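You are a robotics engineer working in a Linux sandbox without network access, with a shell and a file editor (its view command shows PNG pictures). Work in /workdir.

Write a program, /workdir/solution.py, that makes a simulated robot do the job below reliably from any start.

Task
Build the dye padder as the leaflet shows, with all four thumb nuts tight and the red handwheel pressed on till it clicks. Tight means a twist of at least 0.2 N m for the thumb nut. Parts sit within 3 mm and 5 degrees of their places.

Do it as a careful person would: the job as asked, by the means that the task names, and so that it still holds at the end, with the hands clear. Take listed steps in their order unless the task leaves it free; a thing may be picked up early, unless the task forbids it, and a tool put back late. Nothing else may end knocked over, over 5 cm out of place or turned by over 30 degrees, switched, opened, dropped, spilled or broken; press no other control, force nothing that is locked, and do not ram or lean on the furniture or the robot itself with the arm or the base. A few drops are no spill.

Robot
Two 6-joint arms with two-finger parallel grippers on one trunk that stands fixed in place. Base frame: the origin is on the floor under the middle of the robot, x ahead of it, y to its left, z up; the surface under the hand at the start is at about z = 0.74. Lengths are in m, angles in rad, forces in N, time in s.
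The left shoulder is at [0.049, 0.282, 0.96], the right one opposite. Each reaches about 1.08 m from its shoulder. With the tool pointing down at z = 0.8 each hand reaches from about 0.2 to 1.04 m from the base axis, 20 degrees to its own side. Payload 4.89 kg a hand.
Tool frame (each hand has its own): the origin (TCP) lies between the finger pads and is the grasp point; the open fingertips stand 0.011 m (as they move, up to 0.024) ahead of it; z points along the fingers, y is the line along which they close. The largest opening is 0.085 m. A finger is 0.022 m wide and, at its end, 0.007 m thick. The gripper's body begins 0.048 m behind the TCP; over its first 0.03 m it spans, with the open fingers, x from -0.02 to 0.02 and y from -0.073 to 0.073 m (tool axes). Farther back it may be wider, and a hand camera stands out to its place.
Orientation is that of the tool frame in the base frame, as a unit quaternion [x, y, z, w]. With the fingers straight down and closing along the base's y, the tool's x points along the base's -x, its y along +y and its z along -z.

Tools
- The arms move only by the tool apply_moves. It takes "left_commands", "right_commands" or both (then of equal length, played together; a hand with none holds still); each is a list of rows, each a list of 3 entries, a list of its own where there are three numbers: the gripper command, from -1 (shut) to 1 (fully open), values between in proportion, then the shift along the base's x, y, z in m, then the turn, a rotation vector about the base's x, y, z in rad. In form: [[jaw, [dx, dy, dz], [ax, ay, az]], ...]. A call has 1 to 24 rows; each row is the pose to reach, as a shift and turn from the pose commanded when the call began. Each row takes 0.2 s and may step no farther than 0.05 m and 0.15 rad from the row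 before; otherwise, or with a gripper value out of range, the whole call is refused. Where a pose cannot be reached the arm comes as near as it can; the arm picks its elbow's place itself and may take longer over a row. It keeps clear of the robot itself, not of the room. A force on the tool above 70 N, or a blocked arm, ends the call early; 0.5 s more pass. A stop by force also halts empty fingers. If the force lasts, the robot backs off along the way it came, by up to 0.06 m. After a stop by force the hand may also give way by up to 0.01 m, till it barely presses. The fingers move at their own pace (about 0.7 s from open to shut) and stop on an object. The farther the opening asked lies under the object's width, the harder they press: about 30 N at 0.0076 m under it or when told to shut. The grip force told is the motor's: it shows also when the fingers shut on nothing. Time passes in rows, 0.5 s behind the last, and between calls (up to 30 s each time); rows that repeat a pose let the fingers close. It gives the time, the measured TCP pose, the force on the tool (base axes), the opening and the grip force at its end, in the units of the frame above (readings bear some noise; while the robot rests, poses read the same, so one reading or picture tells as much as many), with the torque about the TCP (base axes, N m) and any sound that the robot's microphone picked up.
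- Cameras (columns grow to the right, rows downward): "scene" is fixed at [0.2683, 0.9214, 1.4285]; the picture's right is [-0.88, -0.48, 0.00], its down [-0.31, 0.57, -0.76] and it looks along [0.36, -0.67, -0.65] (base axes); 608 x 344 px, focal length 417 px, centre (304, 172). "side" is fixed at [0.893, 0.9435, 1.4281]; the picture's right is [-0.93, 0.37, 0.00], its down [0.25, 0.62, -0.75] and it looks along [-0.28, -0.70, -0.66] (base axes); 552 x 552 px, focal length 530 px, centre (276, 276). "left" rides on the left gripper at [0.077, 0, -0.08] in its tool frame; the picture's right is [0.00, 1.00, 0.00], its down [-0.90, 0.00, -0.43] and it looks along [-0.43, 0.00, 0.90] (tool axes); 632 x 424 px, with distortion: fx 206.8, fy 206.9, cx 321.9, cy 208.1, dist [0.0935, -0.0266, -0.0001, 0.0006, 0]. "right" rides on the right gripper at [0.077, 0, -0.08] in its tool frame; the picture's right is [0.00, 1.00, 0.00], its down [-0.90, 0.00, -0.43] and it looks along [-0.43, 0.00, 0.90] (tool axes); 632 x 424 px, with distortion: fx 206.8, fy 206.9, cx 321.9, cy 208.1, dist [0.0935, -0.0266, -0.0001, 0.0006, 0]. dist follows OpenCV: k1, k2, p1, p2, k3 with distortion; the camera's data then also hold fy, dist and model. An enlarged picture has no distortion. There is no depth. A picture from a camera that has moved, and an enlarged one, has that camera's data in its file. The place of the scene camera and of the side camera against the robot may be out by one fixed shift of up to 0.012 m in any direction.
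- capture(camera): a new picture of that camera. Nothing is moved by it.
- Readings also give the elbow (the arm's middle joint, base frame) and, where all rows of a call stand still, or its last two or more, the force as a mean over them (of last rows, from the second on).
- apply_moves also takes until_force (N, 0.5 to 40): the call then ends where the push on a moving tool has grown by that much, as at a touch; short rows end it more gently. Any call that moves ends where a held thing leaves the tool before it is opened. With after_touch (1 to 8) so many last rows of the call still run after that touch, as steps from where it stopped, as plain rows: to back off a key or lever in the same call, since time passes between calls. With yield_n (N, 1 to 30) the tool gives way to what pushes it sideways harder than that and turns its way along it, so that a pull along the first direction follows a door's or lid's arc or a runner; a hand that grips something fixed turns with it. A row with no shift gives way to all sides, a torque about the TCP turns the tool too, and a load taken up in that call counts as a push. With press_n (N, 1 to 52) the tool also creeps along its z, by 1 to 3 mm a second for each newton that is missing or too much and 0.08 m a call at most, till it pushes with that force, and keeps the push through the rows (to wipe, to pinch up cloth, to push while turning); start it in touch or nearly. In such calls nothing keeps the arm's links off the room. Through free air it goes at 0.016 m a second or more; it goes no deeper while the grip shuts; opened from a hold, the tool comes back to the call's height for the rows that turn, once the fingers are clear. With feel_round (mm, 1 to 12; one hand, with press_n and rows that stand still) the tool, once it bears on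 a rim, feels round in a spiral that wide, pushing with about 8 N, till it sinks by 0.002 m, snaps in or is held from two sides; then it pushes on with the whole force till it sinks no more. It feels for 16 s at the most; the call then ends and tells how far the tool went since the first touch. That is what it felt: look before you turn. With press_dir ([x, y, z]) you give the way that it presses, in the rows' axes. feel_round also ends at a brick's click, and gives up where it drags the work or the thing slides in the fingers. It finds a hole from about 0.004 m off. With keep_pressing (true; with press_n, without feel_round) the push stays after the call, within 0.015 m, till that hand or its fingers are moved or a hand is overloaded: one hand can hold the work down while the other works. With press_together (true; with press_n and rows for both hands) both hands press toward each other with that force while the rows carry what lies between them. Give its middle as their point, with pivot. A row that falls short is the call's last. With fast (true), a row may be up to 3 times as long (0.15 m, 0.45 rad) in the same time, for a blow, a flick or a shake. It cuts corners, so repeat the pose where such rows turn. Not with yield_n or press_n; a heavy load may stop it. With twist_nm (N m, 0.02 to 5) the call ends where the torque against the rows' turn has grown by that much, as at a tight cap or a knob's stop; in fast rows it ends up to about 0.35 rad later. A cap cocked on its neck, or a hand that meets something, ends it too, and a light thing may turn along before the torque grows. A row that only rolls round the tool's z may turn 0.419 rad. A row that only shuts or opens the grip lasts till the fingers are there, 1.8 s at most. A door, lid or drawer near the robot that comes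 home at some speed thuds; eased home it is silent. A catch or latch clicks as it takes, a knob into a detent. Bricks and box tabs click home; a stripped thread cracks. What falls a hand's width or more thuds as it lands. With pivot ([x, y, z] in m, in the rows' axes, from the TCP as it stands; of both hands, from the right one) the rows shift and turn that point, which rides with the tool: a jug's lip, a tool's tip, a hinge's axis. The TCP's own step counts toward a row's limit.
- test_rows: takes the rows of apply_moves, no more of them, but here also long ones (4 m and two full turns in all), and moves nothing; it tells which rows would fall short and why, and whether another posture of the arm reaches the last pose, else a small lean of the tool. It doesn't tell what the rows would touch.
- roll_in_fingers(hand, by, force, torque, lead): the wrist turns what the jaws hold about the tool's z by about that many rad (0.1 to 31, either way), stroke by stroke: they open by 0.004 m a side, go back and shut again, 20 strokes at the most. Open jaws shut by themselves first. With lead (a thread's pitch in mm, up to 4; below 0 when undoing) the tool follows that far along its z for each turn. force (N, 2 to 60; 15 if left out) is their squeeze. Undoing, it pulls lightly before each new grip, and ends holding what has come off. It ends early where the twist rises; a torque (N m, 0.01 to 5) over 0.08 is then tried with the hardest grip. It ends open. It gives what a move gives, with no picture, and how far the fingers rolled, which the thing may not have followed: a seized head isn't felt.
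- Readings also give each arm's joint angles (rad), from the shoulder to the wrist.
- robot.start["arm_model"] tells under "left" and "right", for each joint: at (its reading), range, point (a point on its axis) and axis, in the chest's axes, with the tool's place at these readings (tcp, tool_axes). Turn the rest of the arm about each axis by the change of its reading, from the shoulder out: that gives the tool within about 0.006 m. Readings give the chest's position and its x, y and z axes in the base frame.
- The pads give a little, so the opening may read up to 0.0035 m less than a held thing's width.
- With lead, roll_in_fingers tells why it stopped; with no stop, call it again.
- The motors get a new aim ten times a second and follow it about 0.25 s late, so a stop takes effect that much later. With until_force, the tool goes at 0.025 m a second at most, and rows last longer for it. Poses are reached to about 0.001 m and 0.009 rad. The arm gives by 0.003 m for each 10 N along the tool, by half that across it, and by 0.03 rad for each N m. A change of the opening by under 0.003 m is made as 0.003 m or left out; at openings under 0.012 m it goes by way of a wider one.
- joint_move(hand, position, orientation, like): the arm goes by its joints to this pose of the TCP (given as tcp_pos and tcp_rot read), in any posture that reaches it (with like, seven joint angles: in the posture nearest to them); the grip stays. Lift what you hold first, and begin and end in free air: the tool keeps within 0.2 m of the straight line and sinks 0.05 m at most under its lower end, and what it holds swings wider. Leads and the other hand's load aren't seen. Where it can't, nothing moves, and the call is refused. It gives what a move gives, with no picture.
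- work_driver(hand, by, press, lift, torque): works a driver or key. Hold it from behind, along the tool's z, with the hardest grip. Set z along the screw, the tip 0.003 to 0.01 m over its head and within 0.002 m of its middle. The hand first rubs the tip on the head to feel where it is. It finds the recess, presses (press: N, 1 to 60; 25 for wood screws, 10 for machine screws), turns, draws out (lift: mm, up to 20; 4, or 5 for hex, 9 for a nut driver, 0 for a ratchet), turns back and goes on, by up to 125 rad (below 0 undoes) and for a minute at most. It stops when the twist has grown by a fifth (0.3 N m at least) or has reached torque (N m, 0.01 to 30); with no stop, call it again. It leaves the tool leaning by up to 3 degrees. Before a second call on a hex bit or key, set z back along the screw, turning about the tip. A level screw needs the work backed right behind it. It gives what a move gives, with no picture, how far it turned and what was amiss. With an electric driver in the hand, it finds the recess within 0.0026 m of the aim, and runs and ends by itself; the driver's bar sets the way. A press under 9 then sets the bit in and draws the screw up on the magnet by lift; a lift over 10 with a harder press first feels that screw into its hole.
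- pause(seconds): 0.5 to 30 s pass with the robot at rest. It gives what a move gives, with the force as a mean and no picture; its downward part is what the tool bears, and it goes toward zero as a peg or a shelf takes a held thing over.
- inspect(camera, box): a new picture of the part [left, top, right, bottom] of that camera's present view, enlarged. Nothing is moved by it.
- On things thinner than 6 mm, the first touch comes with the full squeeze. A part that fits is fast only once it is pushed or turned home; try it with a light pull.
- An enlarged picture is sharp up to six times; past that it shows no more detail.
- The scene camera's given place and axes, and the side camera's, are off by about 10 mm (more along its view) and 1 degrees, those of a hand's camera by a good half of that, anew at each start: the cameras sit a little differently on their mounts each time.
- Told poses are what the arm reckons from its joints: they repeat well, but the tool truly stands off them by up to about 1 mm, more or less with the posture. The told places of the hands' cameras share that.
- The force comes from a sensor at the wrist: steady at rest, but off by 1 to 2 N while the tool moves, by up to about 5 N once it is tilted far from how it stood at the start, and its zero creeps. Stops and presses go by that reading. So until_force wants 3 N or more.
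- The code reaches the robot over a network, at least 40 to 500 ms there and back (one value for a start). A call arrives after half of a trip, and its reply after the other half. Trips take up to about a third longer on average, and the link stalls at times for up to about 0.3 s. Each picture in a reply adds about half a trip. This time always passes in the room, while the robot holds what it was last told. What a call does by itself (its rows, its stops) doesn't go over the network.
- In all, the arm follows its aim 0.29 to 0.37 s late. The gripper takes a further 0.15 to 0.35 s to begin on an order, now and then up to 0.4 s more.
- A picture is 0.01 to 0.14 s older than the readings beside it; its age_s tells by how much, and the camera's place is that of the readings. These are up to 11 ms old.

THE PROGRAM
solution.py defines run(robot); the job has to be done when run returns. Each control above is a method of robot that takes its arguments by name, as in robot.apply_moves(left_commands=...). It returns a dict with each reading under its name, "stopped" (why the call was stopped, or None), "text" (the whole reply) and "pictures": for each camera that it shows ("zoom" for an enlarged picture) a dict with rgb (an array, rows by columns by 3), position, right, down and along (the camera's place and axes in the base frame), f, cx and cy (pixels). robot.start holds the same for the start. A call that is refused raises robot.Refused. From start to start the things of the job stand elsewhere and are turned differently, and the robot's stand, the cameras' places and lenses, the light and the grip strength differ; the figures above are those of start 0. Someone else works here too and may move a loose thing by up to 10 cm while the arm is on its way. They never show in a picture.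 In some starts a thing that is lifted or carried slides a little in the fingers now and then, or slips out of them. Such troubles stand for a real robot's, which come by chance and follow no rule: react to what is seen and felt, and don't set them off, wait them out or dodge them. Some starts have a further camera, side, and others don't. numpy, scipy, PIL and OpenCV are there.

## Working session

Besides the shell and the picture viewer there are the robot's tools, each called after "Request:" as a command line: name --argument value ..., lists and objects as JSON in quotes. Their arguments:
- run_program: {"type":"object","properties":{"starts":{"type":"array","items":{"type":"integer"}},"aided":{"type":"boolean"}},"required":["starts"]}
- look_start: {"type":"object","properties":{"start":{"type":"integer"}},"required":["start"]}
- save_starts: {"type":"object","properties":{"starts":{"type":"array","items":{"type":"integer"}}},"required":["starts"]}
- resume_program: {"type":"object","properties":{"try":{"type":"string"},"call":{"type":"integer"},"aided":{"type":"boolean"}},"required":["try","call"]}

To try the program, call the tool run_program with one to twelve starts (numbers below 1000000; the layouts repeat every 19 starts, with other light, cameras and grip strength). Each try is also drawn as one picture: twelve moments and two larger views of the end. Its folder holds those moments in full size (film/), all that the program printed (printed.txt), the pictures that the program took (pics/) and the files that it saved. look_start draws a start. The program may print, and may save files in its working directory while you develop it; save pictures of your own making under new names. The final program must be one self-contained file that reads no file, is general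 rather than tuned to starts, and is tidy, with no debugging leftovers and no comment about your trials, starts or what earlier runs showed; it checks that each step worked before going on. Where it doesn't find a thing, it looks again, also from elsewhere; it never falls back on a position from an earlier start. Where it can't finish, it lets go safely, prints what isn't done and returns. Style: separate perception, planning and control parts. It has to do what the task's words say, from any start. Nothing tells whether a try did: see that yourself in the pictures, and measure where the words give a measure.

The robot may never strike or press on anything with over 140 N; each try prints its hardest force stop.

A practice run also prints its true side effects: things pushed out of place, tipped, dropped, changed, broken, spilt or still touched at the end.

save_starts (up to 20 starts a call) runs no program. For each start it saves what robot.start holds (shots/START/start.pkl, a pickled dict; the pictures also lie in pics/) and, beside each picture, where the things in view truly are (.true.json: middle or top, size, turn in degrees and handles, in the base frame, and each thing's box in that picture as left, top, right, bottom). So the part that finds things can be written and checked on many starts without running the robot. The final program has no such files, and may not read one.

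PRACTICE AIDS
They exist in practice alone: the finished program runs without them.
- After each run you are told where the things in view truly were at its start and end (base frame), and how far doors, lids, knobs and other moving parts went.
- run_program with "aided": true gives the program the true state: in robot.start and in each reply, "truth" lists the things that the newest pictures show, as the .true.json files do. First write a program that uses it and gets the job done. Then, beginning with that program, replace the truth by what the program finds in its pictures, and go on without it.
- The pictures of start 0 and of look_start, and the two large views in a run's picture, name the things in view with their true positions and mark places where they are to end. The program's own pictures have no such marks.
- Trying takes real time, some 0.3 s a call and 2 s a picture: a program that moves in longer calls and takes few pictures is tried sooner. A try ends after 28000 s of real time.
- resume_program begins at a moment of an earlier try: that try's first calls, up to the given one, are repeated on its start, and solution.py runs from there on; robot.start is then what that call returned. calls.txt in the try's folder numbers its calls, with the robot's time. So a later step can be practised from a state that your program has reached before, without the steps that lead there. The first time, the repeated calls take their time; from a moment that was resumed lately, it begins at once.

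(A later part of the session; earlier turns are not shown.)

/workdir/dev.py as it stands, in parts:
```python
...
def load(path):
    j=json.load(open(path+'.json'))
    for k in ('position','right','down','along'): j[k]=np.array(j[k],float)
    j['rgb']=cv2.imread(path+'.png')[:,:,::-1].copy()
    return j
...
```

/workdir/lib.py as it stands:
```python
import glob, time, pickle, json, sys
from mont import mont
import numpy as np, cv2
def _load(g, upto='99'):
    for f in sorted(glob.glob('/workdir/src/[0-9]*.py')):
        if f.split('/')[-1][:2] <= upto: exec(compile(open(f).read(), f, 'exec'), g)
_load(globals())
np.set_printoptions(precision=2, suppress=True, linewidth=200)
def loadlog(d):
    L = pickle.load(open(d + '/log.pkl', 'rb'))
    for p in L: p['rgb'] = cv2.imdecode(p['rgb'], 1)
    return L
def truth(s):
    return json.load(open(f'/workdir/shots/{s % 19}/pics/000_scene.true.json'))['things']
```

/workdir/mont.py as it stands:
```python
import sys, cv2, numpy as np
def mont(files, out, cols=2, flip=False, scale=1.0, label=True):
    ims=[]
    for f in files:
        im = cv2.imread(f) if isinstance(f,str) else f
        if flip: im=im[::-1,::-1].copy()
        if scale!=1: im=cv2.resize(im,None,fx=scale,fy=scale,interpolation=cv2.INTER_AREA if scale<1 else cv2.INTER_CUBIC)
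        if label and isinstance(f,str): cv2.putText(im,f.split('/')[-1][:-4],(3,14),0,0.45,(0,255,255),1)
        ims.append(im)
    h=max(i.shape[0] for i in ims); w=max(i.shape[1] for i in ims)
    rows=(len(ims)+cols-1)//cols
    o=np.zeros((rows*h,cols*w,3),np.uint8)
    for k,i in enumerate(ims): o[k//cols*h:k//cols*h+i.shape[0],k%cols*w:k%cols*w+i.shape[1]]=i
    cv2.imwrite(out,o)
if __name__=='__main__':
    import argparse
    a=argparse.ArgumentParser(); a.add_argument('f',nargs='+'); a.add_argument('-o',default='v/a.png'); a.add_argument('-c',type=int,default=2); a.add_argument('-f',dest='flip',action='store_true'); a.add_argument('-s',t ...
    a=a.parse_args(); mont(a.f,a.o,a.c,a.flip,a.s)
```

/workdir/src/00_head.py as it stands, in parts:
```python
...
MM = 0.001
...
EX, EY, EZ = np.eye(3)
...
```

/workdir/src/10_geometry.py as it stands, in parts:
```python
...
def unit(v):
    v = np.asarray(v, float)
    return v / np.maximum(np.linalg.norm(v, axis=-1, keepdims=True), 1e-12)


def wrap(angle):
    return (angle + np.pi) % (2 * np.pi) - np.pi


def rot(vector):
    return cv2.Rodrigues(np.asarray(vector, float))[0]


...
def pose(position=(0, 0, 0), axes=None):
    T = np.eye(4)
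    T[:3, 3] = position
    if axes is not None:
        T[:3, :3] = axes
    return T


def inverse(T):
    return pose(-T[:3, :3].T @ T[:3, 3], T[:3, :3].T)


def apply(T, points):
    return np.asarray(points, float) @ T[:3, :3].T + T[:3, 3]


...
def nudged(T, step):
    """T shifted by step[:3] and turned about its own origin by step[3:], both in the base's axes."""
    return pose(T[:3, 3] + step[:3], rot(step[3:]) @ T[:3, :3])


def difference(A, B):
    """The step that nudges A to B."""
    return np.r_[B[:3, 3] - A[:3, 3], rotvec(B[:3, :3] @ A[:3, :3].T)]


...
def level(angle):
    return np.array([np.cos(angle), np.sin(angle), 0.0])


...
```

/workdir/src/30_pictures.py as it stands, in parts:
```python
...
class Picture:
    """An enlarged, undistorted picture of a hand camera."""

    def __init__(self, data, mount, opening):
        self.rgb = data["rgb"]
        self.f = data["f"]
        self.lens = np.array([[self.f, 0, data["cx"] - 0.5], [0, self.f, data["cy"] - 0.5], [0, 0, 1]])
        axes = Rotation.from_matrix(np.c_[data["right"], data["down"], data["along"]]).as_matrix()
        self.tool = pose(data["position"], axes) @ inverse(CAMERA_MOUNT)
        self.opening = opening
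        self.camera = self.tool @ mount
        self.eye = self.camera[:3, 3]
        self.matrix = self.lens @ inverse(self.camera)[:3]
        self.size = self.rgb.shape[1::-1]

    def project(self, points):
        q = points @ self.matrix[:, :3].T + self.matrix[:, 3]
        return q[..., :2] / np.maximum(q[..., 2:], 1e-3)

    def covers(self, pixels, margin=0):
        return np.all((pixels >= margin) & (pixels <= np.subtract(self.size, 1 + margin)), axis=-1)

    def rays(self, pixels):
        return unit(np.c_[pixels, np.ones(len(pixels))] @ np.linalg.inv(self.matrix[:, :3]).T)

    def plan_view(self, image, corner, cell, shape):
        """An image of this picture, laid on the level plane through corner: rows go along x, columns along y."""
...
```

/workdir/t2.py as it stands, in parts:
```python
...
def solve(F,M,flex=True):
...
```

View /workdir/v/a.png

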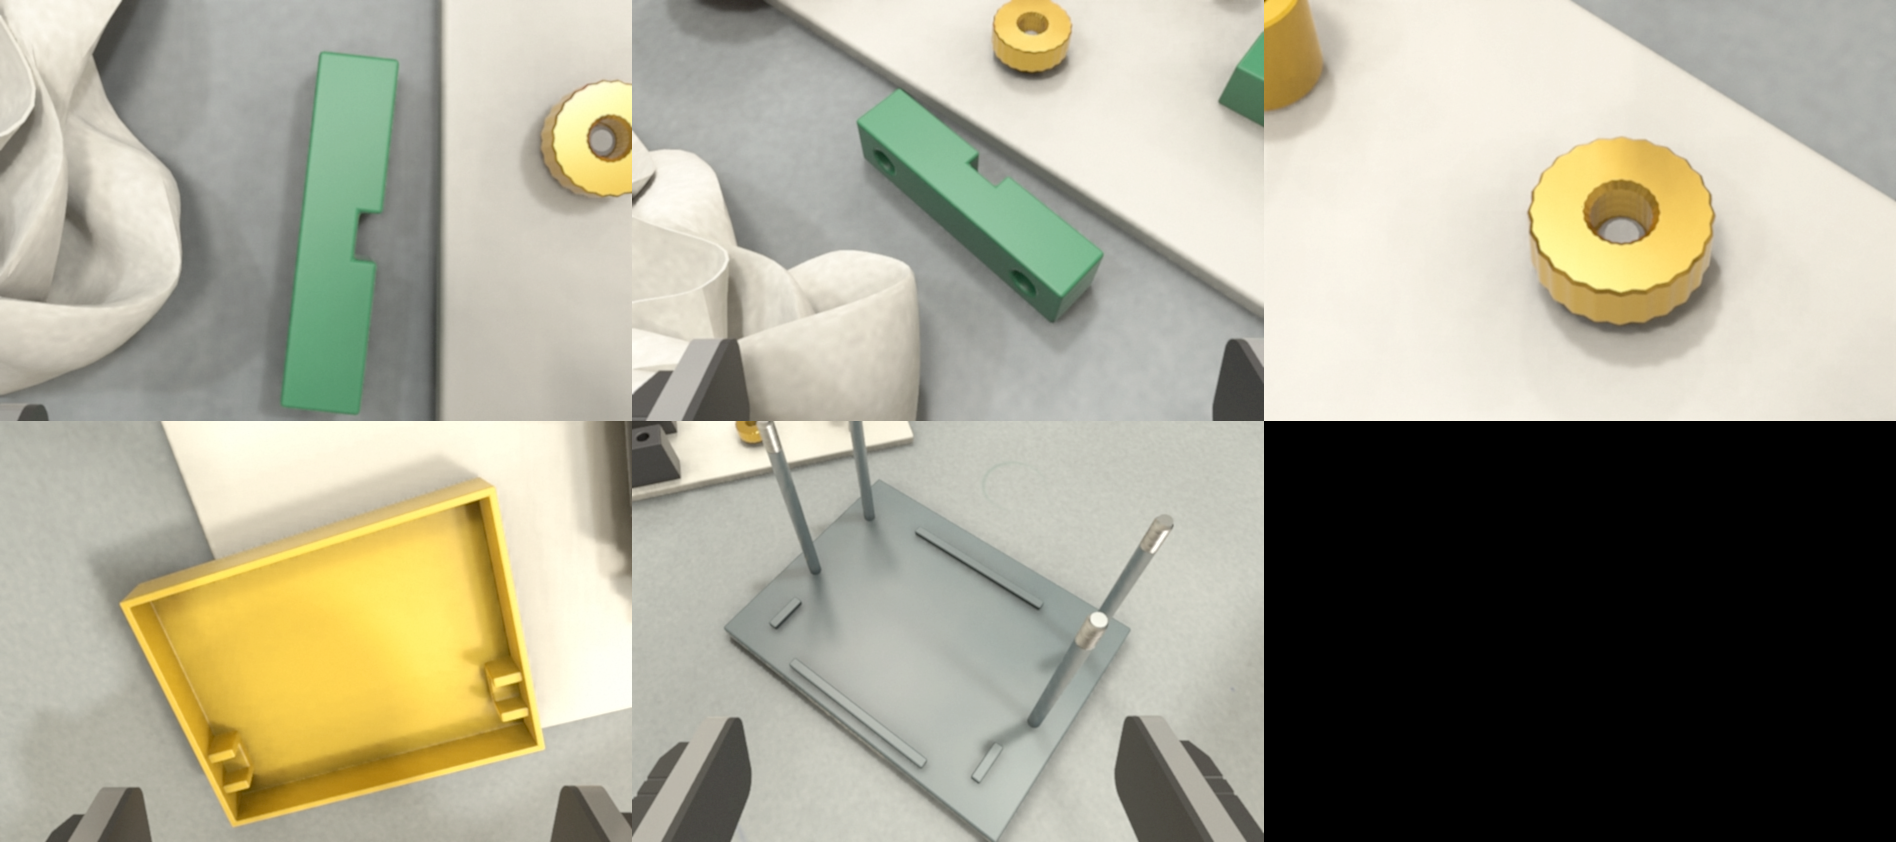

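```bash
cd /workdir && cat > src/15_shapes.py <<'EOF'


def box(x, y, z):
    """A box between the given bounds, in mm."""
    bounds = np.sort([x, y, z], axis=1) * MM
    return np.r_[bounds.mean(1), np.ptp(bounds, axis=1) / 2, 0]


def rod(radius, z, x=0, y=0):
    """A cylinder along z between the given heights, in mm."""
    return np.r_[np.array([x, y, np.mean(z), radius, radius, np.ptp(z) / 2]) * MM, 1]


class Solids:
    """A union of boxes and cylinders that lie along the axes of one frame."""

    def __init__(self, solids):
        solids = np.reshape(solids, (-1, 7))
        self.centres, self.halves, self.round = solids[:, :3], solids[:, 3:6], solids[:, 6] > 0

    def distance(self, points):
        nearest = np.full(points.shape[:-1], np.inf)
        for centre, half, is_round in zip(self.centres, self.halves, self.round):
            x, y, z = (np.abs(points[..., k] - centre[k]) for k in range(3))
            out = [np.hypot(x, y) - half[0], z - half[2]] if is_round else [x - half[0], y - half[1], z - half[2]]
            inside = np.minimum(np.max(out, axis=0), 0)
            nearest = np.minimum(nearest, np.sqrt(sum(np.maximum(d, 0) ** 2 for d in out)) + inside)
        return nearest

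    def hides(self, points, eye, grow):
        """Which points cannot be seen from eye when all solids are grown by that much."""
        start, way, half = points[:, None] - self.centres, (eye - points)[:, None] + 1e-9, self.halves + grow
        first, second = (-half - start) / way, (half - start) / way
        enter, leave = np.minimum(first, second).max(-1), np.maximum(first, second).min(-1)
        a, b = (way[..., :2] ** 2).sum(-1), (start * way)[..., :2].sum(-1)
        root = np.sqrt(np.maximum(b * b - a * ((start[..., :2] ** 2).sum(-1) - half[:, 0] ** 2), 0))
        enter = np.where(self.round, np.maximum(enter, (-b - root) / a), enter)
        leave = np.where(self.round, np.minimum(leave, (-b + root) / a), leave)
        return np.any((leave > enter) & (leave > 0) & (enter < 1), axis=1)

    def edges(self, spacing):
        """Points on all edges, each with the normals of the two faces that meet there."""
        rows = []
        for centre, half, is_round in zip(self.centres, self.halves, self.round):
            if is_round:
                for angle in np.linspace(0, 2 * np.pi, max(12, int(2 * np.pi * half[0] / spacing)), endpoint=False):
                    rows += [(centre + half * (level(angle) + end), level(angle), end) for end in (EZ, -EZ)]
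                continue
            for (along, a, b), i, j in itertools.product(((EX, EY, EZ), (EY, EZ, EX), (EZ, EX, EY)), (-1, 1), (-1, 1)):
                rows += [(centre + half * (t * along + i * a + j * b), i * a, j * b)
                         for t in spread(2 * half @ along, spacing)]
        return np.reshape(rows, (-1, 3, 3))


def spread(length, spacing):
    """Evenly spread places between -1 and 1, about spacing apart on that length."""
    count = max(1, round(length / spacing))
    return (2 * np.arange(count) + 1) / count - 1


class Shape(Solids):
    """Solids with holes, and the lines by which they show in a picture."""

    def __init__(self, solids, holes=(), spacing=3, chamfer=0.0):
        super().__init__(solids)
        self.holes, self.chamfer = Solids(holes), chamfer * MM
        self.low, self.high = (self.centres - self.halves).min(0), (self.centres + self.halves).max(0)
        self.corners = np.array(list(itertools.product(*zip(self.low, self.high))))
        self.radius = np.linalg.norm(self.corners, axis=1).max()
        edges = np.concatenate([self.edges(spacing * MM), self.holes.edges(spacing * MM) * [[1], [-1], [1]]])
        filled = sum(self.contains(edges[:, 0] + 0.2 * MM * (i * edges[:, 1] + j * edges[:, 2])).astype(int)
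                     for i in (-1, 1) for j in (-1, 1))
        self.hull = edges[filled == 1, 0]
        self.lines, self.convex = edges[filled % 2 == 1], filled[filled % 2 == 1] == 1
        self.cores = np.reshape([(*(centre + t * half[2] * EZ), half[0])
                                 for centre, half in zip(self.centres[self.round], self.halves[self.round])
                                 for t in spread(2 * half[2], spacing * MM)], (-1, 4))

    def contains(self, points):
        return (self.distance(points) < 0) & (self.holes.distance(points) > 0)

    def outline(self, eye):
        """The edge points seen from eye, the ways across the edges, and which of them part the thing from behind."""
        points, first, second = self.lines.transpose(1, 0, 2)
        sight = unit(eye - points)
        along = np.cross(first, second)
        across = unit(np.cross(along, sight))
        across *= np.where(dot(across, first + second) < 0, -1, 1)[:, None]
        facing = np.stack([dot(first, sight), dot(second, sight)])
        border = self.convex & (facing.min(0) < 0)
        bulge = border * np.abs(dot(across, first - second))
        points = points + (self.convex * self.chamfer / 2)[:, None] * (bulge[:, None] * across - first - second)
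        usable = (facing.max(0) > 0.1) & (np.abs(dot(along, sight)) < 0.95)
        rows = [(points[usable], across[usable], border[usable])]

        towards = (eye - self.cores[:, :3]) * [1, 1, 0]
        share = np.minimum(self.cores[:, 3] / (np.linalg.norm(towards, axis=1) + 1e-9), 1)[:, None]
        usable = np.abs(unit(eye - self.cores[:, :3])[:, 2]) < 0.97
        for side in (-1, 1):
            across = share * unit(towards) + side * np.sqrt(1 - share ** 2) * np.cross(EZ, unit(towards))
            rows.append(((self.cores[:, :3] + self.cores[:, 3:] * across)[usable], across[usable], usable[usable]))
        points, across, border = (np.concatenate(column) for column in zip(*rows))
        seen = ~self.hides(points, eye, -0.2 * MM - self.chamfer)
        return points[seen], across[seen], border[seen]
EOF
python3 - <<'EOF'
import re
s=open('/workdir/src/10_geometry.py').read()
s=s.replace('''def wrap(angle):''','''def dot(a, b):
    return np.sum(a * b, axis=-1)


def wrap(angle):''')
open('/workdir/src/10_geometry.py','w').write(s)
EOF
cat > t8.py <<'EOF'
from lib import *
cal=pickle.load(open('cal008.pkl','rb'))
import collections
R=collections.defaultdict(list)
for s in range(10):
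    L=loadlog(f'runs/008_start{s}')
    for h in ('left','right'):
        wb=np.median([np.median(p['rgb'].reshape(-1,3),0) for p in L if p['tag']=='cal' and p['hand']==h],0)
        S=[Picture(p,cal[s,h],0.085) for p in L if p['tag']=='survey' and p['hand']==h]
        meds=[np.median(p.rgb[...,1]) for p in S]
        print(s,h,wb,int(min(meds)),int(max(meds)),end=' | ' if h=='left' else '\n')
        for t in truth(s)+[dict(name='tray',centre=truth(s)[10]['centre']+np.array([0.11,0.02,-0.022]),tilt=0,yaw=0)]:
            c=np.array(t['centre'],float); n=t['name']
            if n=='padder base': c[2]=0.75
            offs=[level(a)*r+EZ*dz for a in np.arange(6) for r,dz in ((0.007,0),(0.007,0.005))]
            if n=='thumb nut': offs=[level(a)*0.009+EZ*0.005 for a in np.arange(6)]
            if n in('padder base','dye trough'): offs=[level(a)*0.04 for a in np.arange(6)]
            for p,m in zip(S,meds):
                u=p.project(c+np.array(offs)); u=u[p.covers(u,3)].round().astype(int)
                if len(u): R[n].append(p.rgb[u[:,1],u[:,0]]/wb*wb[1]/m)
W=900; im=np.full((500,W*2,3),255,np.uint8)
for k,(n,v) in enumerate(R.items()):
    v=np.concatenate(v); l=np.log(v+0.02)
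    print('%-22s'%n,'bright',np.percentile(v.max(1),[2,10,50,90,98]),'r-g',np.percentile(l[:,0]-l[:,1],[2,10,50,90,98]),'b-g',np.percentile(l[:,2]-l[:,1],[2,10,50,90,98]))
EOF
python3 t8.py
```

```text
0 left [124.  124.5 119.5] 121 147 | 0 right [138.  140.5 139.5] 126 159
1 left [157.5 150.5 138.5] 133 175 | 1 right [150.  147.5 140. ] 127 163
2 left [179.5 176.  162.5] 163 194 | 2 right [153. 155. 149.] 148 182
3 left [184.5 184.  176. ] 170 216 | 3 right [145.5 139.5 134.5] 124 155
4 left [163.  167.5 173.5] 136 192 | 4 right [143.5 148.5 148. ] 139 169
5 left [157.  165.  166.5] 144 190 | 5 right [160.5 168.  167.5] 153 195
6 left [175.5 170.5 162. ] 157 201 | 6 right [173.5 165.5 151.5] 153 185
7 left [133.  139.5 139. ] 127 165 | 7 right [121.5 130.5 131.5] 117 152
8 left [159.5 161.  156. ] 148 196 | 8 right [154. 166. 165.] 135 179
9 left [130.  143.  149.5] 137 161 | 9 right [123.5 131.  134. ] 115 150
padder base            bright [0.53 0.59 0.74 0.98 1.03] r-g [-0.12 -0.11 -0.08 -0.05 -0.02] b-g [-0.    0.01  0.03  0.04  0.06]
dye trough             bright [1.1  1.2  1.36 1.52 1.64] r-g [0.11 0.17 0.23 0.26 0.27] b-g [-1.27 -1.22 -1.14 -1.04 -0.93]
dip bar                bright [0.69 0.79 0.97 1.24 1.39] r-g [0.01 0.02 0.04 0.06 0.07] b-g [-0.11 -0.08 -0.05 -0.02  0.  ]
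bottom bearing block   bright [0.23 0.28 0.38 0.49 0.57] r-g [-0.01  0.01  0.04  0.07  0.09] b-g [-0.06 -0.03  0.01  0.04  0.06]
double bearing block   bright [0.48 0.6  1.   1.23 1.31] r-g [-0.5  -0.45 -0.36 -0.2  -0.13] b-g [0.3  0.37 0.48 0.53 0.56]
cap bearing block      bright [0.41 0.75 0.88 1.05 1.12] r-g [-0.77 -0.72 -0.63 -0.46 -0.34] b-g [-0.41 -0.38 -0.35 -0.28 -0.24]
black roller           bright [0.26 0.3  0.41 0.5  0.53] r-g [-0.01  0.01  0.03  0.06  0.09] b-g [-0.05 -0.03 -0.    0.02  0.04]
orange roller          bright [1.21 1.27 1.4  1.58 1.7 ] r-g [0.38 0.44 0.62 0.71 0.74] b-g [-1.03 -0.95 -0.72 -0.55 -0.49]
spring buffer          bright [0.47 0.84 1.37 1.6  1.72] r-g [0.12 0.21 0.27 0.33 0.47] b-g [-2.81 -1.53 -1.06 -0.81 -0.65]
thumb nut              bright [0.66 0.86 1.19 1.72 1.98] r-g [-0.05  0.03  0.26  0.3   0.32] b-g [-1.13 -1.04 -0.94 -0.27  0.04]
tray                   bright [0.92 1.13 1.35 1.51 1.56] r-g [-0.01  0.02  0.04  0.06  0.07] b-g [-0.08 -0.07 -0.05 -0.03 -0.02]
```

```bash
cd /workdir && cat > t8.py <<'EOF'
from lib import *
cal=pickle.load(open('cal008.pkl','rb'))
def survey(s): return [Picture(p,cal[s,p['hand']],0.085) for p in loadlog(f'runs/008_start{s}') if p['tag']=='survey']
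ims=[]
for s in (0,3,5,7):
    S=survey(s); corner=np.array([0.2,-0.55,0.748]); sh=(400,750)
    V=[p.plan_view(p.rgb,corner,0.002,sh) for p in S]
    if s<4: print(np.array([np.median((a[0][...,1]/(b[0][...,1]+.1))[a[1]&b[1]]) for a,b in zip(V,V[1:])]))
    A=np.array([np.where(m[...,None],v,np.nan).astype(np.float16) for v,m in V]); A=np.sort(A,0); n=sum(m.astype(int) for v,m in V)
    o=np.take_along_axis(A,(n//2)[None,...,None],0)[0]; ims.append(np.nan_to_num(o).astype(np.uint8)[::-1,::-1,::-1].copy()[40:300])
mont(ims,'v/a.png',2)
for s in (0,7):
  L=loadlog(f'runs/007_start{s}'); print([(p['tag'][:2],int(np.median(p['rgb'][...,1])),int(np.percentile(p['rgb'][...,1],90))) for p in L[12:] if p['hand']=='right'])
EOF
python3 t8.py
```

```text
[0.97 1.01 0.94 1.   1.03 1.07 0.95 0.87 0.99 1.02 1.01 1.01 0.95 1.02 0.95  nan 1.03 1.07 0.99 0.99 1.03 0.92 0.94 1.02 1.02 0.98 0.96 1.12 0.9 ]
[0.91 1.04 1.08 0.9  1.   1.1  0.99 0.9  1.   0.95 0.92 1.03 1.08 0.92 0.98  nan 0.98 1.08 0.93 0.99 1.08 0.92 1.06 0.92 1.03 1.03 1.   0.94 1.04]
[('ca', 127, 146), ('ca', 142, 183), ('fi', 134, 217), ('fi', 123, 182), ('pa', 139, 156), ('pa', 169, 219), ('pa', 141, 202), ('wh', 132, 163), ('wh', 122, 174), ('wh', 149, 220), ('wh', 118, 138)]
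[('ca', 133, 170), ('ca', 146, 206), ('fi', 122, 214), ('fi', 127, 200), ('pa', 129, 186), ('pa', 138, 188), ('pa', 121, 196), ('pa', 134, 163), ('pa', 145, 197), ('pa', 165, 185), ('pa', 159, 198), ('wh', 148, 206), ('wh', 123, 187), ('wh', 153, 229), ('wh', 100, 185)]
numpy/_core/fromnumeric.py:3860: RuntimeWarning: Mean of empty slice.
  return _methods._mean(a, axis=axis, dtype=dtype,
numpy/_core/_methods.py:144: RuntimeWarning: invalid value encountered in scalar divide
  ret = ret.dtype.type(ret / rcount)
```

View /workdir/v/a.png

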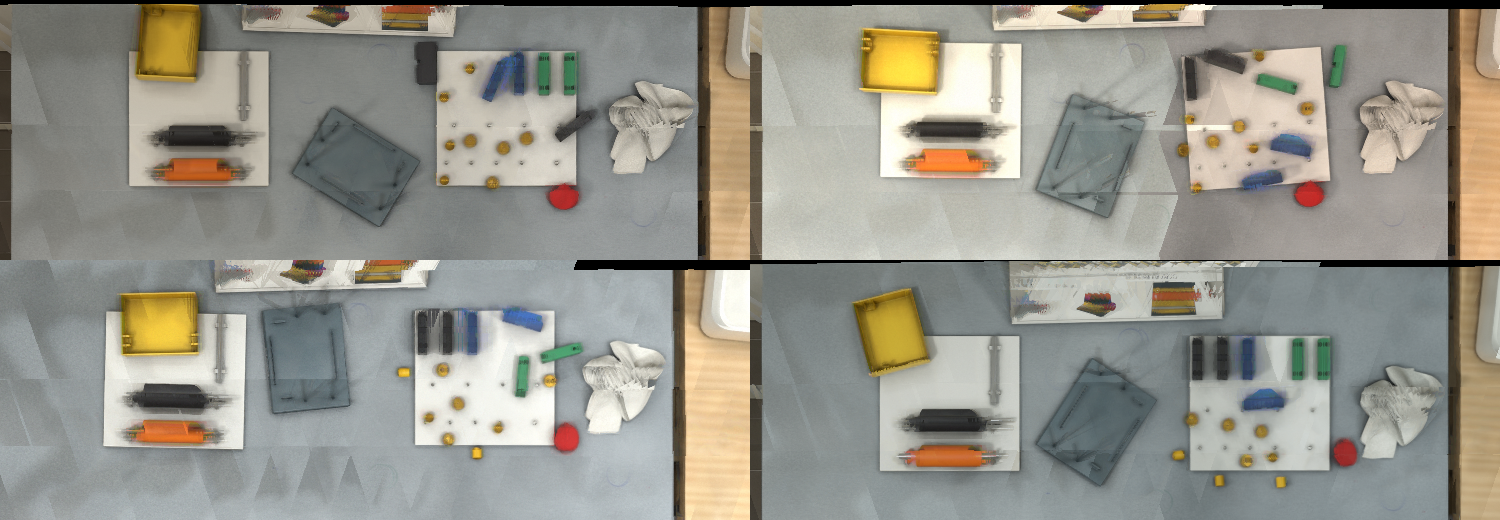

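```bash
cd /workdir && cat > src/20_robot.py <<'EOF'


# ---------------------------------------------------------------------------------------------
# Models: the robot
# ---------------------------------------------------------------------------------------------

FULL_OPENING = 0.0853
CAMERA_MOUNT = pose([0.077, 0, -0.08], np.array([[0, 1, 0], [-0.9026, 0, -0.4305], [-0.4305, 0, 0.9026]]).T)


def tip_ahead(opening):
    """How far the fingertips stand ahead of the TCP."""
    return np.sqrt(0.0575 ** 2 - (0.037 - (FULL_OPENING - opening) / 2) ** 2) - 0.033


def finger_solids(opening):
    half, tip = opening / 2 / MM, tip_ahead(opening) / MM
    return Solids([solid for side in (-1, 1) for solid in (
        box((-11, 11), (side * half, side * (half + 7)), (tip - 38, tip)),
        box((-11, 11), (side * (half + 6), side * (half + 14)), (tip - 42, tip - 7)),
        box((-19, 19), (side * (half + 1), side * (half + 30)), (tip - 60, tip - 38)))])
EOF
cat > src/25_parts.py <<'EOF'


# ---------------------------------------------------------------------------------------------
# Models: the padder's parts
# ---------------------------------------------------------------------------------------------

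class Kind:
    """One sort of thing: its shape, its colour and the turns that leave it looking the same."""

    def __init__(self, name, shape, colour=None, alike=(), is_round=False):
        self.name, self.shape, self.colour, self.is_round = name, shape, colour, is_round
        self.alike = [np.eye(4)] + [pose(axes=rot(np.pi * axis)) for axis in alike]


class Thing:
    def __init__(self, kind, place, score=0.0):
        self.kind, self.pose, self.score = kind, place, score

    @property
    def position(self):
        return self.pose[:3, 3]

    def distance(self, points):
        return self.kind.shape.distance(apply(inverse(self.pose), points))


def block_shape(height, notch_below, notch_above):
    top = height / 2
    return Shape([box((-10, 10), (-40, -5.5), (-top, top)), box((-10, 10), (5.5, 40), (-top, top)),
                  box((-10, 10), (-6, 6), (5 * notch_below - top, top - 5 * notch_above))],
                 [rod(4.8, (-top, top), y=y) for y in (-28, 28)], chamfer=0.5)


def roller_shape(long_end):
    return Shape([rod(20, (-65, 65)), rod(8, (-74, 74)), rod(5, (-97, long_end))], spacing=4, chamfer=0.3)


POST_X, POST_GAP, ROLLER_Y, POST_TOP = 85, 28, 17.5, 140
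POSTS = [(x, ROLLER_Y + y) for x in (-POST_X, POST_X) for y in (-POST_GAP, POST_GAP)]
SEAT_Y = -29

BASE = Kind("base", Shape(
    [box((-103, 103), (-77.5, 77.5), (0, 10))]
    + [box((-50, 50), y, (10, 13)) for y in ((53, 59), (-72, -66))]
    + [box((side * 75, side * 81), (-59, -35), (10, 13)) for side in (-1, 1)]
    + [rod(4, (10, POST_TOP), x, y) for x, y in POSTS], spacing=6))
TRAY = Kind("tray", Shape([box((-135, 135), (-140, 140), (0, 8))], spacing=12), alike=[EZ])
TROUGH = Kind("trough", Shape(
    [box((-73, 73), (-58, 58), (-12, -9))]
    + [solid for side in (-1, 1) for solid in (
        box((-73, 73), (side * 55, side * 58), (-12, 12)), box((side * 70, side * 73), (-58, 58), (-12, 12)),
        box((side * 58, side * 70), (SEAT_Y - 10.5, SEAT_Y - 6.5), (-9, 9)),
        box((side * 58, side * 70), (SEAT_Y + 6.5, SEAT_Y + 10.5), (-9, 9)),
        box((side * 58, side * 70), (SEAT_Y - 6.5, SEAT_Y + 6.5), (-9, -3)))], spacing=6), "yellow")
BAR = Kind("dip bar", Shape([rod(6, (-68, 68))], spacing=4), alike=[EX], is_round=True)
BOTTOM_BLOCK = Kind("bottom block", block_shape(36, False, True), "black", [EZ])
DOUBLE_BLOCK = Kind("double block", block_shape(40, True, True), "blue", [EX, EY, EZ])
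CAP_BLOCK = Kind("cap block", block_shape(18, True, False), "green", [EZ])
BLACK_ROLLER = Kind("black roller", roller_shape(118), "black", is_round=True)
ORANGE_ROLLER = Kind("orange roller", roller_shape(97), "orange", [EX], is_round=True)
BUFFER = Kind("spring buffer", Shape([rod(9, (-10, 10))], [rod(5, (-10, 10))], 2, 0.5), "yellow", [EX], True)
NUT = Kind("thumb nut", Shape([rod(12.8, (-5, 5)), rod(8, (-9, 0))], [rod(5, (-9, 5))], 2, 0.5), "yellow",
           is_round=True)
WHEEL = Kind("handwheel", Shape([rod(27.5, (-6, 6)), rod(11, (-20, 0))], [rod(5.2, (-20, -6))], 3, 1.0), "red",
             is_round=True)
EOF
cat > src/35_fit.py <<'EOF'


# ---------------------------------------------------------------------------------------------
# Perception: fitting a shape to the edges in pictures
# ---------------------------------------------------------------------------------------------

HUES = {"yellow": (-105, -63), "orange": (-63, -25), "red": (-25, 25), "blue": (100, 160), "green": (-178, -125)}
FREE = np.array([0.05, 0.05, 0.05, 1, 1, 1])
FLAT = np.array([0.05, 0.05, 0.001, 0.002, 0.002, 1])


def ramp(value, zero, one):
    return np.clip((value - zero) / (one - zero), 0, 1)


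def colour_share(tones, colour):
    """How surely each tone (the table's being white) is of that colour, from 0 to 1."""
    red, green, blue = np.moveaxis(np.log(tones + 0.02), -1, 0)
    a, b = red - green, blue - green
    if colour == "black":
        return ramp(np.maximum(green, red), np.log(0.66), np.log(0.52)) * ramp(np.hypot(a, b), 0.3, 0.2)
    hue, (low, high) = np.degrees(np.arctan2(b, a)), HUES[colour]
    return ramp(np.hypot(a, b), 0.2, 0.35) * ramp(np.minimum(hue - low, high - hue), -3, 3)


def visible_outline(picture, thing, screens):
    """The thing's outline in the base frame, without what the fingers and the screening things hide."""
    points, across, border = thing.kind.shape.outline(apply(inverse(thing.pose), picture.eye))
    points, across = apply(thing.pose, points), across @ thing.pose[:3, :3].T
    seen = np.flatnonzero(picture.covers(picture.project(points), 4))
    starts = points + 3 * MM * unit(picture.eye - points)
    sight = thing.position - picture.eye
    hiders = [(finger_solids(picture.opening), picture.tool)]
    for other in screens:
        offset = other.position - picture.eye
        if other is not thing and np.linalg.norm(offset - np.clip(offset @ sight / (sight @ sight), 0, 1) * sight) \
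                < other.kind.shape.radius + thing.kind.shape.radius:
            hiders.append((other.kind.shape, other.pose))
    for solids, frame in hiders:
        back = inverse(frame)
        seen = seen[~solids.hides(apply(back, starts[seen]), apply(back, picture.eye), 0.8 * MM)]
    return points[seen], across[seen], border[seen]


def trace_edges(picture, thing, reach, screens):
    """For each outline point: the picture's edges on a short line across it, by offset and strength."""
    points, across, border = visible_outline(picture, thing, screens)
    if len(points) < 3:
        return None
    pixel = np.linalg.norm(points - picture.eye, axis=1).mean() / picture.f
    step = max(0.8 * pixel, reach / 7)
    along = np.cross(across, unit(points - picture.eye))
    spots = (points[:, None, None] + np.arange(-9, 10)[:, None, None] * step * across[:, None, None]
             + np.array([-1.5, 0, 1.5])[:, None] * step * along[:, None, None])
    pixels = picture.project(spots).astype(np.float32).reshape(len(points), -1, 2)
    tones = cv2.remap(picture.rgb, pixels, None, cv2.INTER_LINEAR, borderMode=cv2.BORDER_REPLICATE)
    tones = tones.reshape(len(points), -1, 3, 3).mean(2) / picture.white
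    slope = np.linalg.norm(tones[:, 2:] - tones[:, :-2], axis=2) / (tones.mean((1, 2))[:, None] + 0.25)
    before, peak, after = slope[:, :-2], slope[:, 1:-1], slope[:, 2:]
    offsets = step * (np.arange(-7, 8) + np.clip((after - before) / (4 * peak - 2 * (before + after) + 1e-9), -1, 1))
    strength = (peak >= before) * (peak > after) * np.maximum(peak - 0.02, 0) / (peak + 0.08)
    if thing.kind.colour:
        share = colour_share(tones, thing.kind.colour)
        inner, outer = share[:, :-4], share[:, 4:]
        strength *= 0.25 + 0.75 * np.where(border[:, None], inner * (1 - 0.4 * outer), 0.6 * np.maximum(inner, outer))
    return points, across, offsets, strength, np.full(len(points), np.hypot(0.5 * pixel, 0.25 * MM))


def fit(thing, pictures, screens=(), reaches=(6, 3, 1.5), leeway=FREE, axes=np.eye(3)):
    """The thing moved to where its outline lies on the pictures' edges, with a score from 0 to 1 for the match.

    leeway tells how far it may shift along and turn about the given axes; reaches are in mm.
    """
    found = Thing(thing.kind, thing.pose)
    prior = np.kron(np.eye(2), axes.T) / leeway[:, None]
    for reach in np.multiply(reaches, MM):
        traces = [t for t in (trace_edges(p, found, reach, screens) for p in pictures) if t]
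        if not traces:
            return Thing(thing.kind, thing.pose)
        points, across, offsets, strength, blur = (np.concatenate(column) for column in zip(*traces))
        levers = np.c_[across, np.cross(points - found.position, across)]
        drift, step, rows = difference(thing.pose, found.pose), np.zeros(6), np.arange(len(points))
        for window in np.array([0.7, 0.5, 0.35, 0.25, 0.2]) * reach:
            width = np.maximum(window, 1.2 * blur)
            match = strength * np.exp(-0.5 * ((offsets - (levers @ step)[:, None]) / width[:, None]) ** 2)
            best = match.argmax(1)
            weight = match[rows, best] / (4 * np.hypot(blur, window / 2) ** 2)
            step = np.linalg.solve(levers.T @ (levers * weight[:, None]) + prior.T @ prior,
                                   levers.T @ (weight * offsets[rows, best]) - prior.T @ prior @ drift)
        found.pose = nudged(found.pose, step)
    miss = (offsets - (levers @ step)[:, None]) / (1.5 * blur[:, None])
    found.score = np.mean((ramp(strength, 0, 0.4) * np.exp(-0.5 * miss ** 2)).max(1))
    return found
EOF
python3 - <<'EOF'
s=open('/workdir/src/30_pictures.py').read()
s=s.replace('''    def __init__(self, data, mount, opening):
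        self.rgb = data["rgb"]
''','''    def __init__(self, data, mount, white, opening):
        self.rgb, self.white = data["rgb"], white
''')
open('/workdir/src/30_pictures.py','w').write(s)
EOF
cat >> lib.py <<'EOF'
def pictures(run, s, tag=None, cal=None):
    L = loadlog(f'/workdir/runs/{run}_start{s}'); cal = cal or pickle.load(open(f'/workdir/cal{run}.pkl', 'rb')); out = []
    white = {h: np.median([np.median(p['rgb'].reshape(-1, 3), 0) for p in L if p['tag'] == 'cal' and p['hand'] == h], 0) for h in ('left', 'right')}
    for p in L:
        if tag is None or p['tag'] == tag:
            M = cal[s, p['hand']]
            if M.shape != (4, 4): M = CAMERA_MOUNT @ pose(M[:3], rot(M[3:6]))
            q = Picture(p, M, white[p['hand']], p['width']); q.tag = p['tag']; q.hand = p['hand']; out.append(q)
    return out
def overlay(p, things, screens=(), k=2, crop=True, gamma=0.8, pad=12):
    im = cv2.resize(np.clip(255 * (p.rgb[:, :, ::-1] / 255.) ** gamma, 0, 255).astype(np.uint8), None, fx=k, fy=k, interpolation=cv2.INTER_CUBIC); U = []
    for t in things:
        X, _, b = visible_outline(p, t, screens); u = (p.project(X) + .5) * k - .5; U.append(u)
        for (x, y), bb in zip(u, b): cv2.circle(im, (int(x * 8), int(y * 8)), 8, (255, 0, 255) if bb else (255, 255, 0), -1, cv2.LINE_AA, 3)
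    U = np.concatenate(U) if U else []
    if crop and len(U):
        lo = np.maximum(U.min(0) - pad * k, 0).astype(int); hi = (U.max(0) + pad * k).astype(int); im = im[lo[1]:hi[1], lo[0]:hi[0]]
    return im.copy()
def tile(ims, out, W=1600, H=None):
    if H: ims = [cv2.resize(i, None, fx=H / i.shape[0], fy=H / i.shape[0], interpolation=cv2.INTER_AREA if H < i.shape[0] else cv2.INTER_CUBIC) for i in ims]
    rows = [[]]
    for i in ims:
        i = i[:, :W]
        if sum(j.shape[1] + 2 for j in rows[-1]) + i.shape[1] > W: rows.append([])
        rows[-1].append(i)
    rows = [r for r in rows if r]
    o = np.zeros((sum(max(i.shape[0] for i in r) + 2 for r in rows), max(sum(i.shape[1] + 2 for i in r) for r in rows), 3), np.uint8); y = 0
    for r in rows:
        x = 0
        for i in r: o[y:y + i.shape[0], x:x + i.shape[1]] = i; x += i.shape[1] + 2
        y += max(i.shape[0] for i in r) + 2
    cv2.imwrite(out, o)
def label(im, text):
    cv2.putText(im, text, (2, 11), 0, .42, (0, 0, 0), 3); cv2.putText(im, text, (2, 11), 0, .42, (0, 255, 255), 1); return im
EOF
cat > t8.py <<'EOF'
from lib import *
ims=[]
def T(c,yaw,R=np.eye(3)): return pose(c,rot(np.radians(yaw)*EZ)@R)
def sees(P,c): return [p for p in P if p.covers(p.project(np.array(c)),80)]
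SETS=[]
for s in (0,2,7):
    tr=truth(s); P=pictures('007',s)
    G=lambda tag:[p for p in P if p.tag==tag]
    t=time.time()
    b=fit(Thing(BASE,T(tr[0]['centre']-0.07*EZ,tr[0]['yaw'])),G('base'),leeway=FLAT); SETS.append((b,G('base')))
    q=fit(Thing(TROUGH,T(tr[1]['centre'],tr[1]['yaw'])),G('trough'),reaches=(10,6,3,1.5)); SETS.append((q,G('trough')))
    r=fit(Thing(BLACK_ROLLER,T(tr[9]['centre']+.0105*EY,0,rot(np.pi/2*EX))),G('roller')+G('base')+G('trough')); SETS.append((r,G('roller')))
    nut=Thing(NUT,T(tr[15]['centre']+0.002*EZ,0)); n=fit(nut,sees(G('part'),nut.position)); SETS.append((n,sees(G('part'),nut.position)))
    p=G('wheel')[0]; v,u=np.nonzero(colour_share(p.rgb/p.white,'red')>.5); d=p.rays(np.array([[u.mean(),v.mean()]]))[0]; c=p.eye+d*(0.761-p.eye[2])/d[2]
    w=max((fit(Thing(WHEEL,pose(c,rot(tl*level(a)))),G('wheel'),reaches=(12,8,4,2,1.5)) for tl,a in [(0,0)]+[(.7,a) for a in np.arange(6)]),key=lambda t:t.score); SETS.append((w,G('wheel')))
    for x in (b,q,r,n,w): print(s,x.kind.name,x.position*1000,x.pose[:3,2],'%.2f'%x.score)
    print(time.time()-t)
    if s==7:
        ims=[overlay(G('base')[1],[b],k=1.5),overlay(G('trough')[1],[q],k=2),overlay(G('roller')[0],[r],k=1.6)]+[overlay(p,[n],k=1.3) for p in SETS[-2][1][:3]]+[overlay(p,[w],k=1.1) for p in G('wheel')[1:]]
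tile(ims,'v/a.png')
pickle.dump([(t.kind.name,t.pose,P) for t,P in SETS],open('sets.pkl','wb'))
EOF
python3 t8.py
```

```text
0 base [584.19 237.38 742.29] [ 0. -0.  1.] 0.81
0 trough [828.07 609.94 759.48] [0.09 0.   1.  ] 0.88
0 black roller [637.81 551.22 767.42] [ 0.   -1.    0.02] 0.72
0 thumb nut [552.03 -36.13 756.63] [-0.02  0.02  1.  ] 0.85
0 handwheel [ 524.11 -178.4   761.98] [-0.62  0.02  0.78] 0.73
0.3751969337463379
2 base [586.2  286.28 742.48] [0. 0. 1.] 0.80
2 trough [778.51 676.21 760.45] [0. 0. 1.] 0.87
2 black roller [639.42 599.36 766.88] [ 0.   -1.    0.02] 0.66
2 thumb nut [667.92  86.22 754.51] [ 0. -0.  1.] 0.92
2 handwheel [ 551.59 -150.84  767.01] [ 0.01 -0.03  1.  ] 0.77
0.23810935020446777
7 base [594.32 256.7  742.32] [-0.  0.  1.] 0.78
7 trough [769.05 663.05 760.57] [0.09 0.   1.  ] 0.85
7 black roller [587.89 550.7  770.05] [ 0. -1.  0.] 0.66
7 thumb nut [598.47  64.55 756.45] [-0.05 -0.02  1.  ] 0.82
7 handwheel [ 530.66 -239.7   761.51] [ 0.1  -0.62  0.77] 0.72
0.3852851390838623
```

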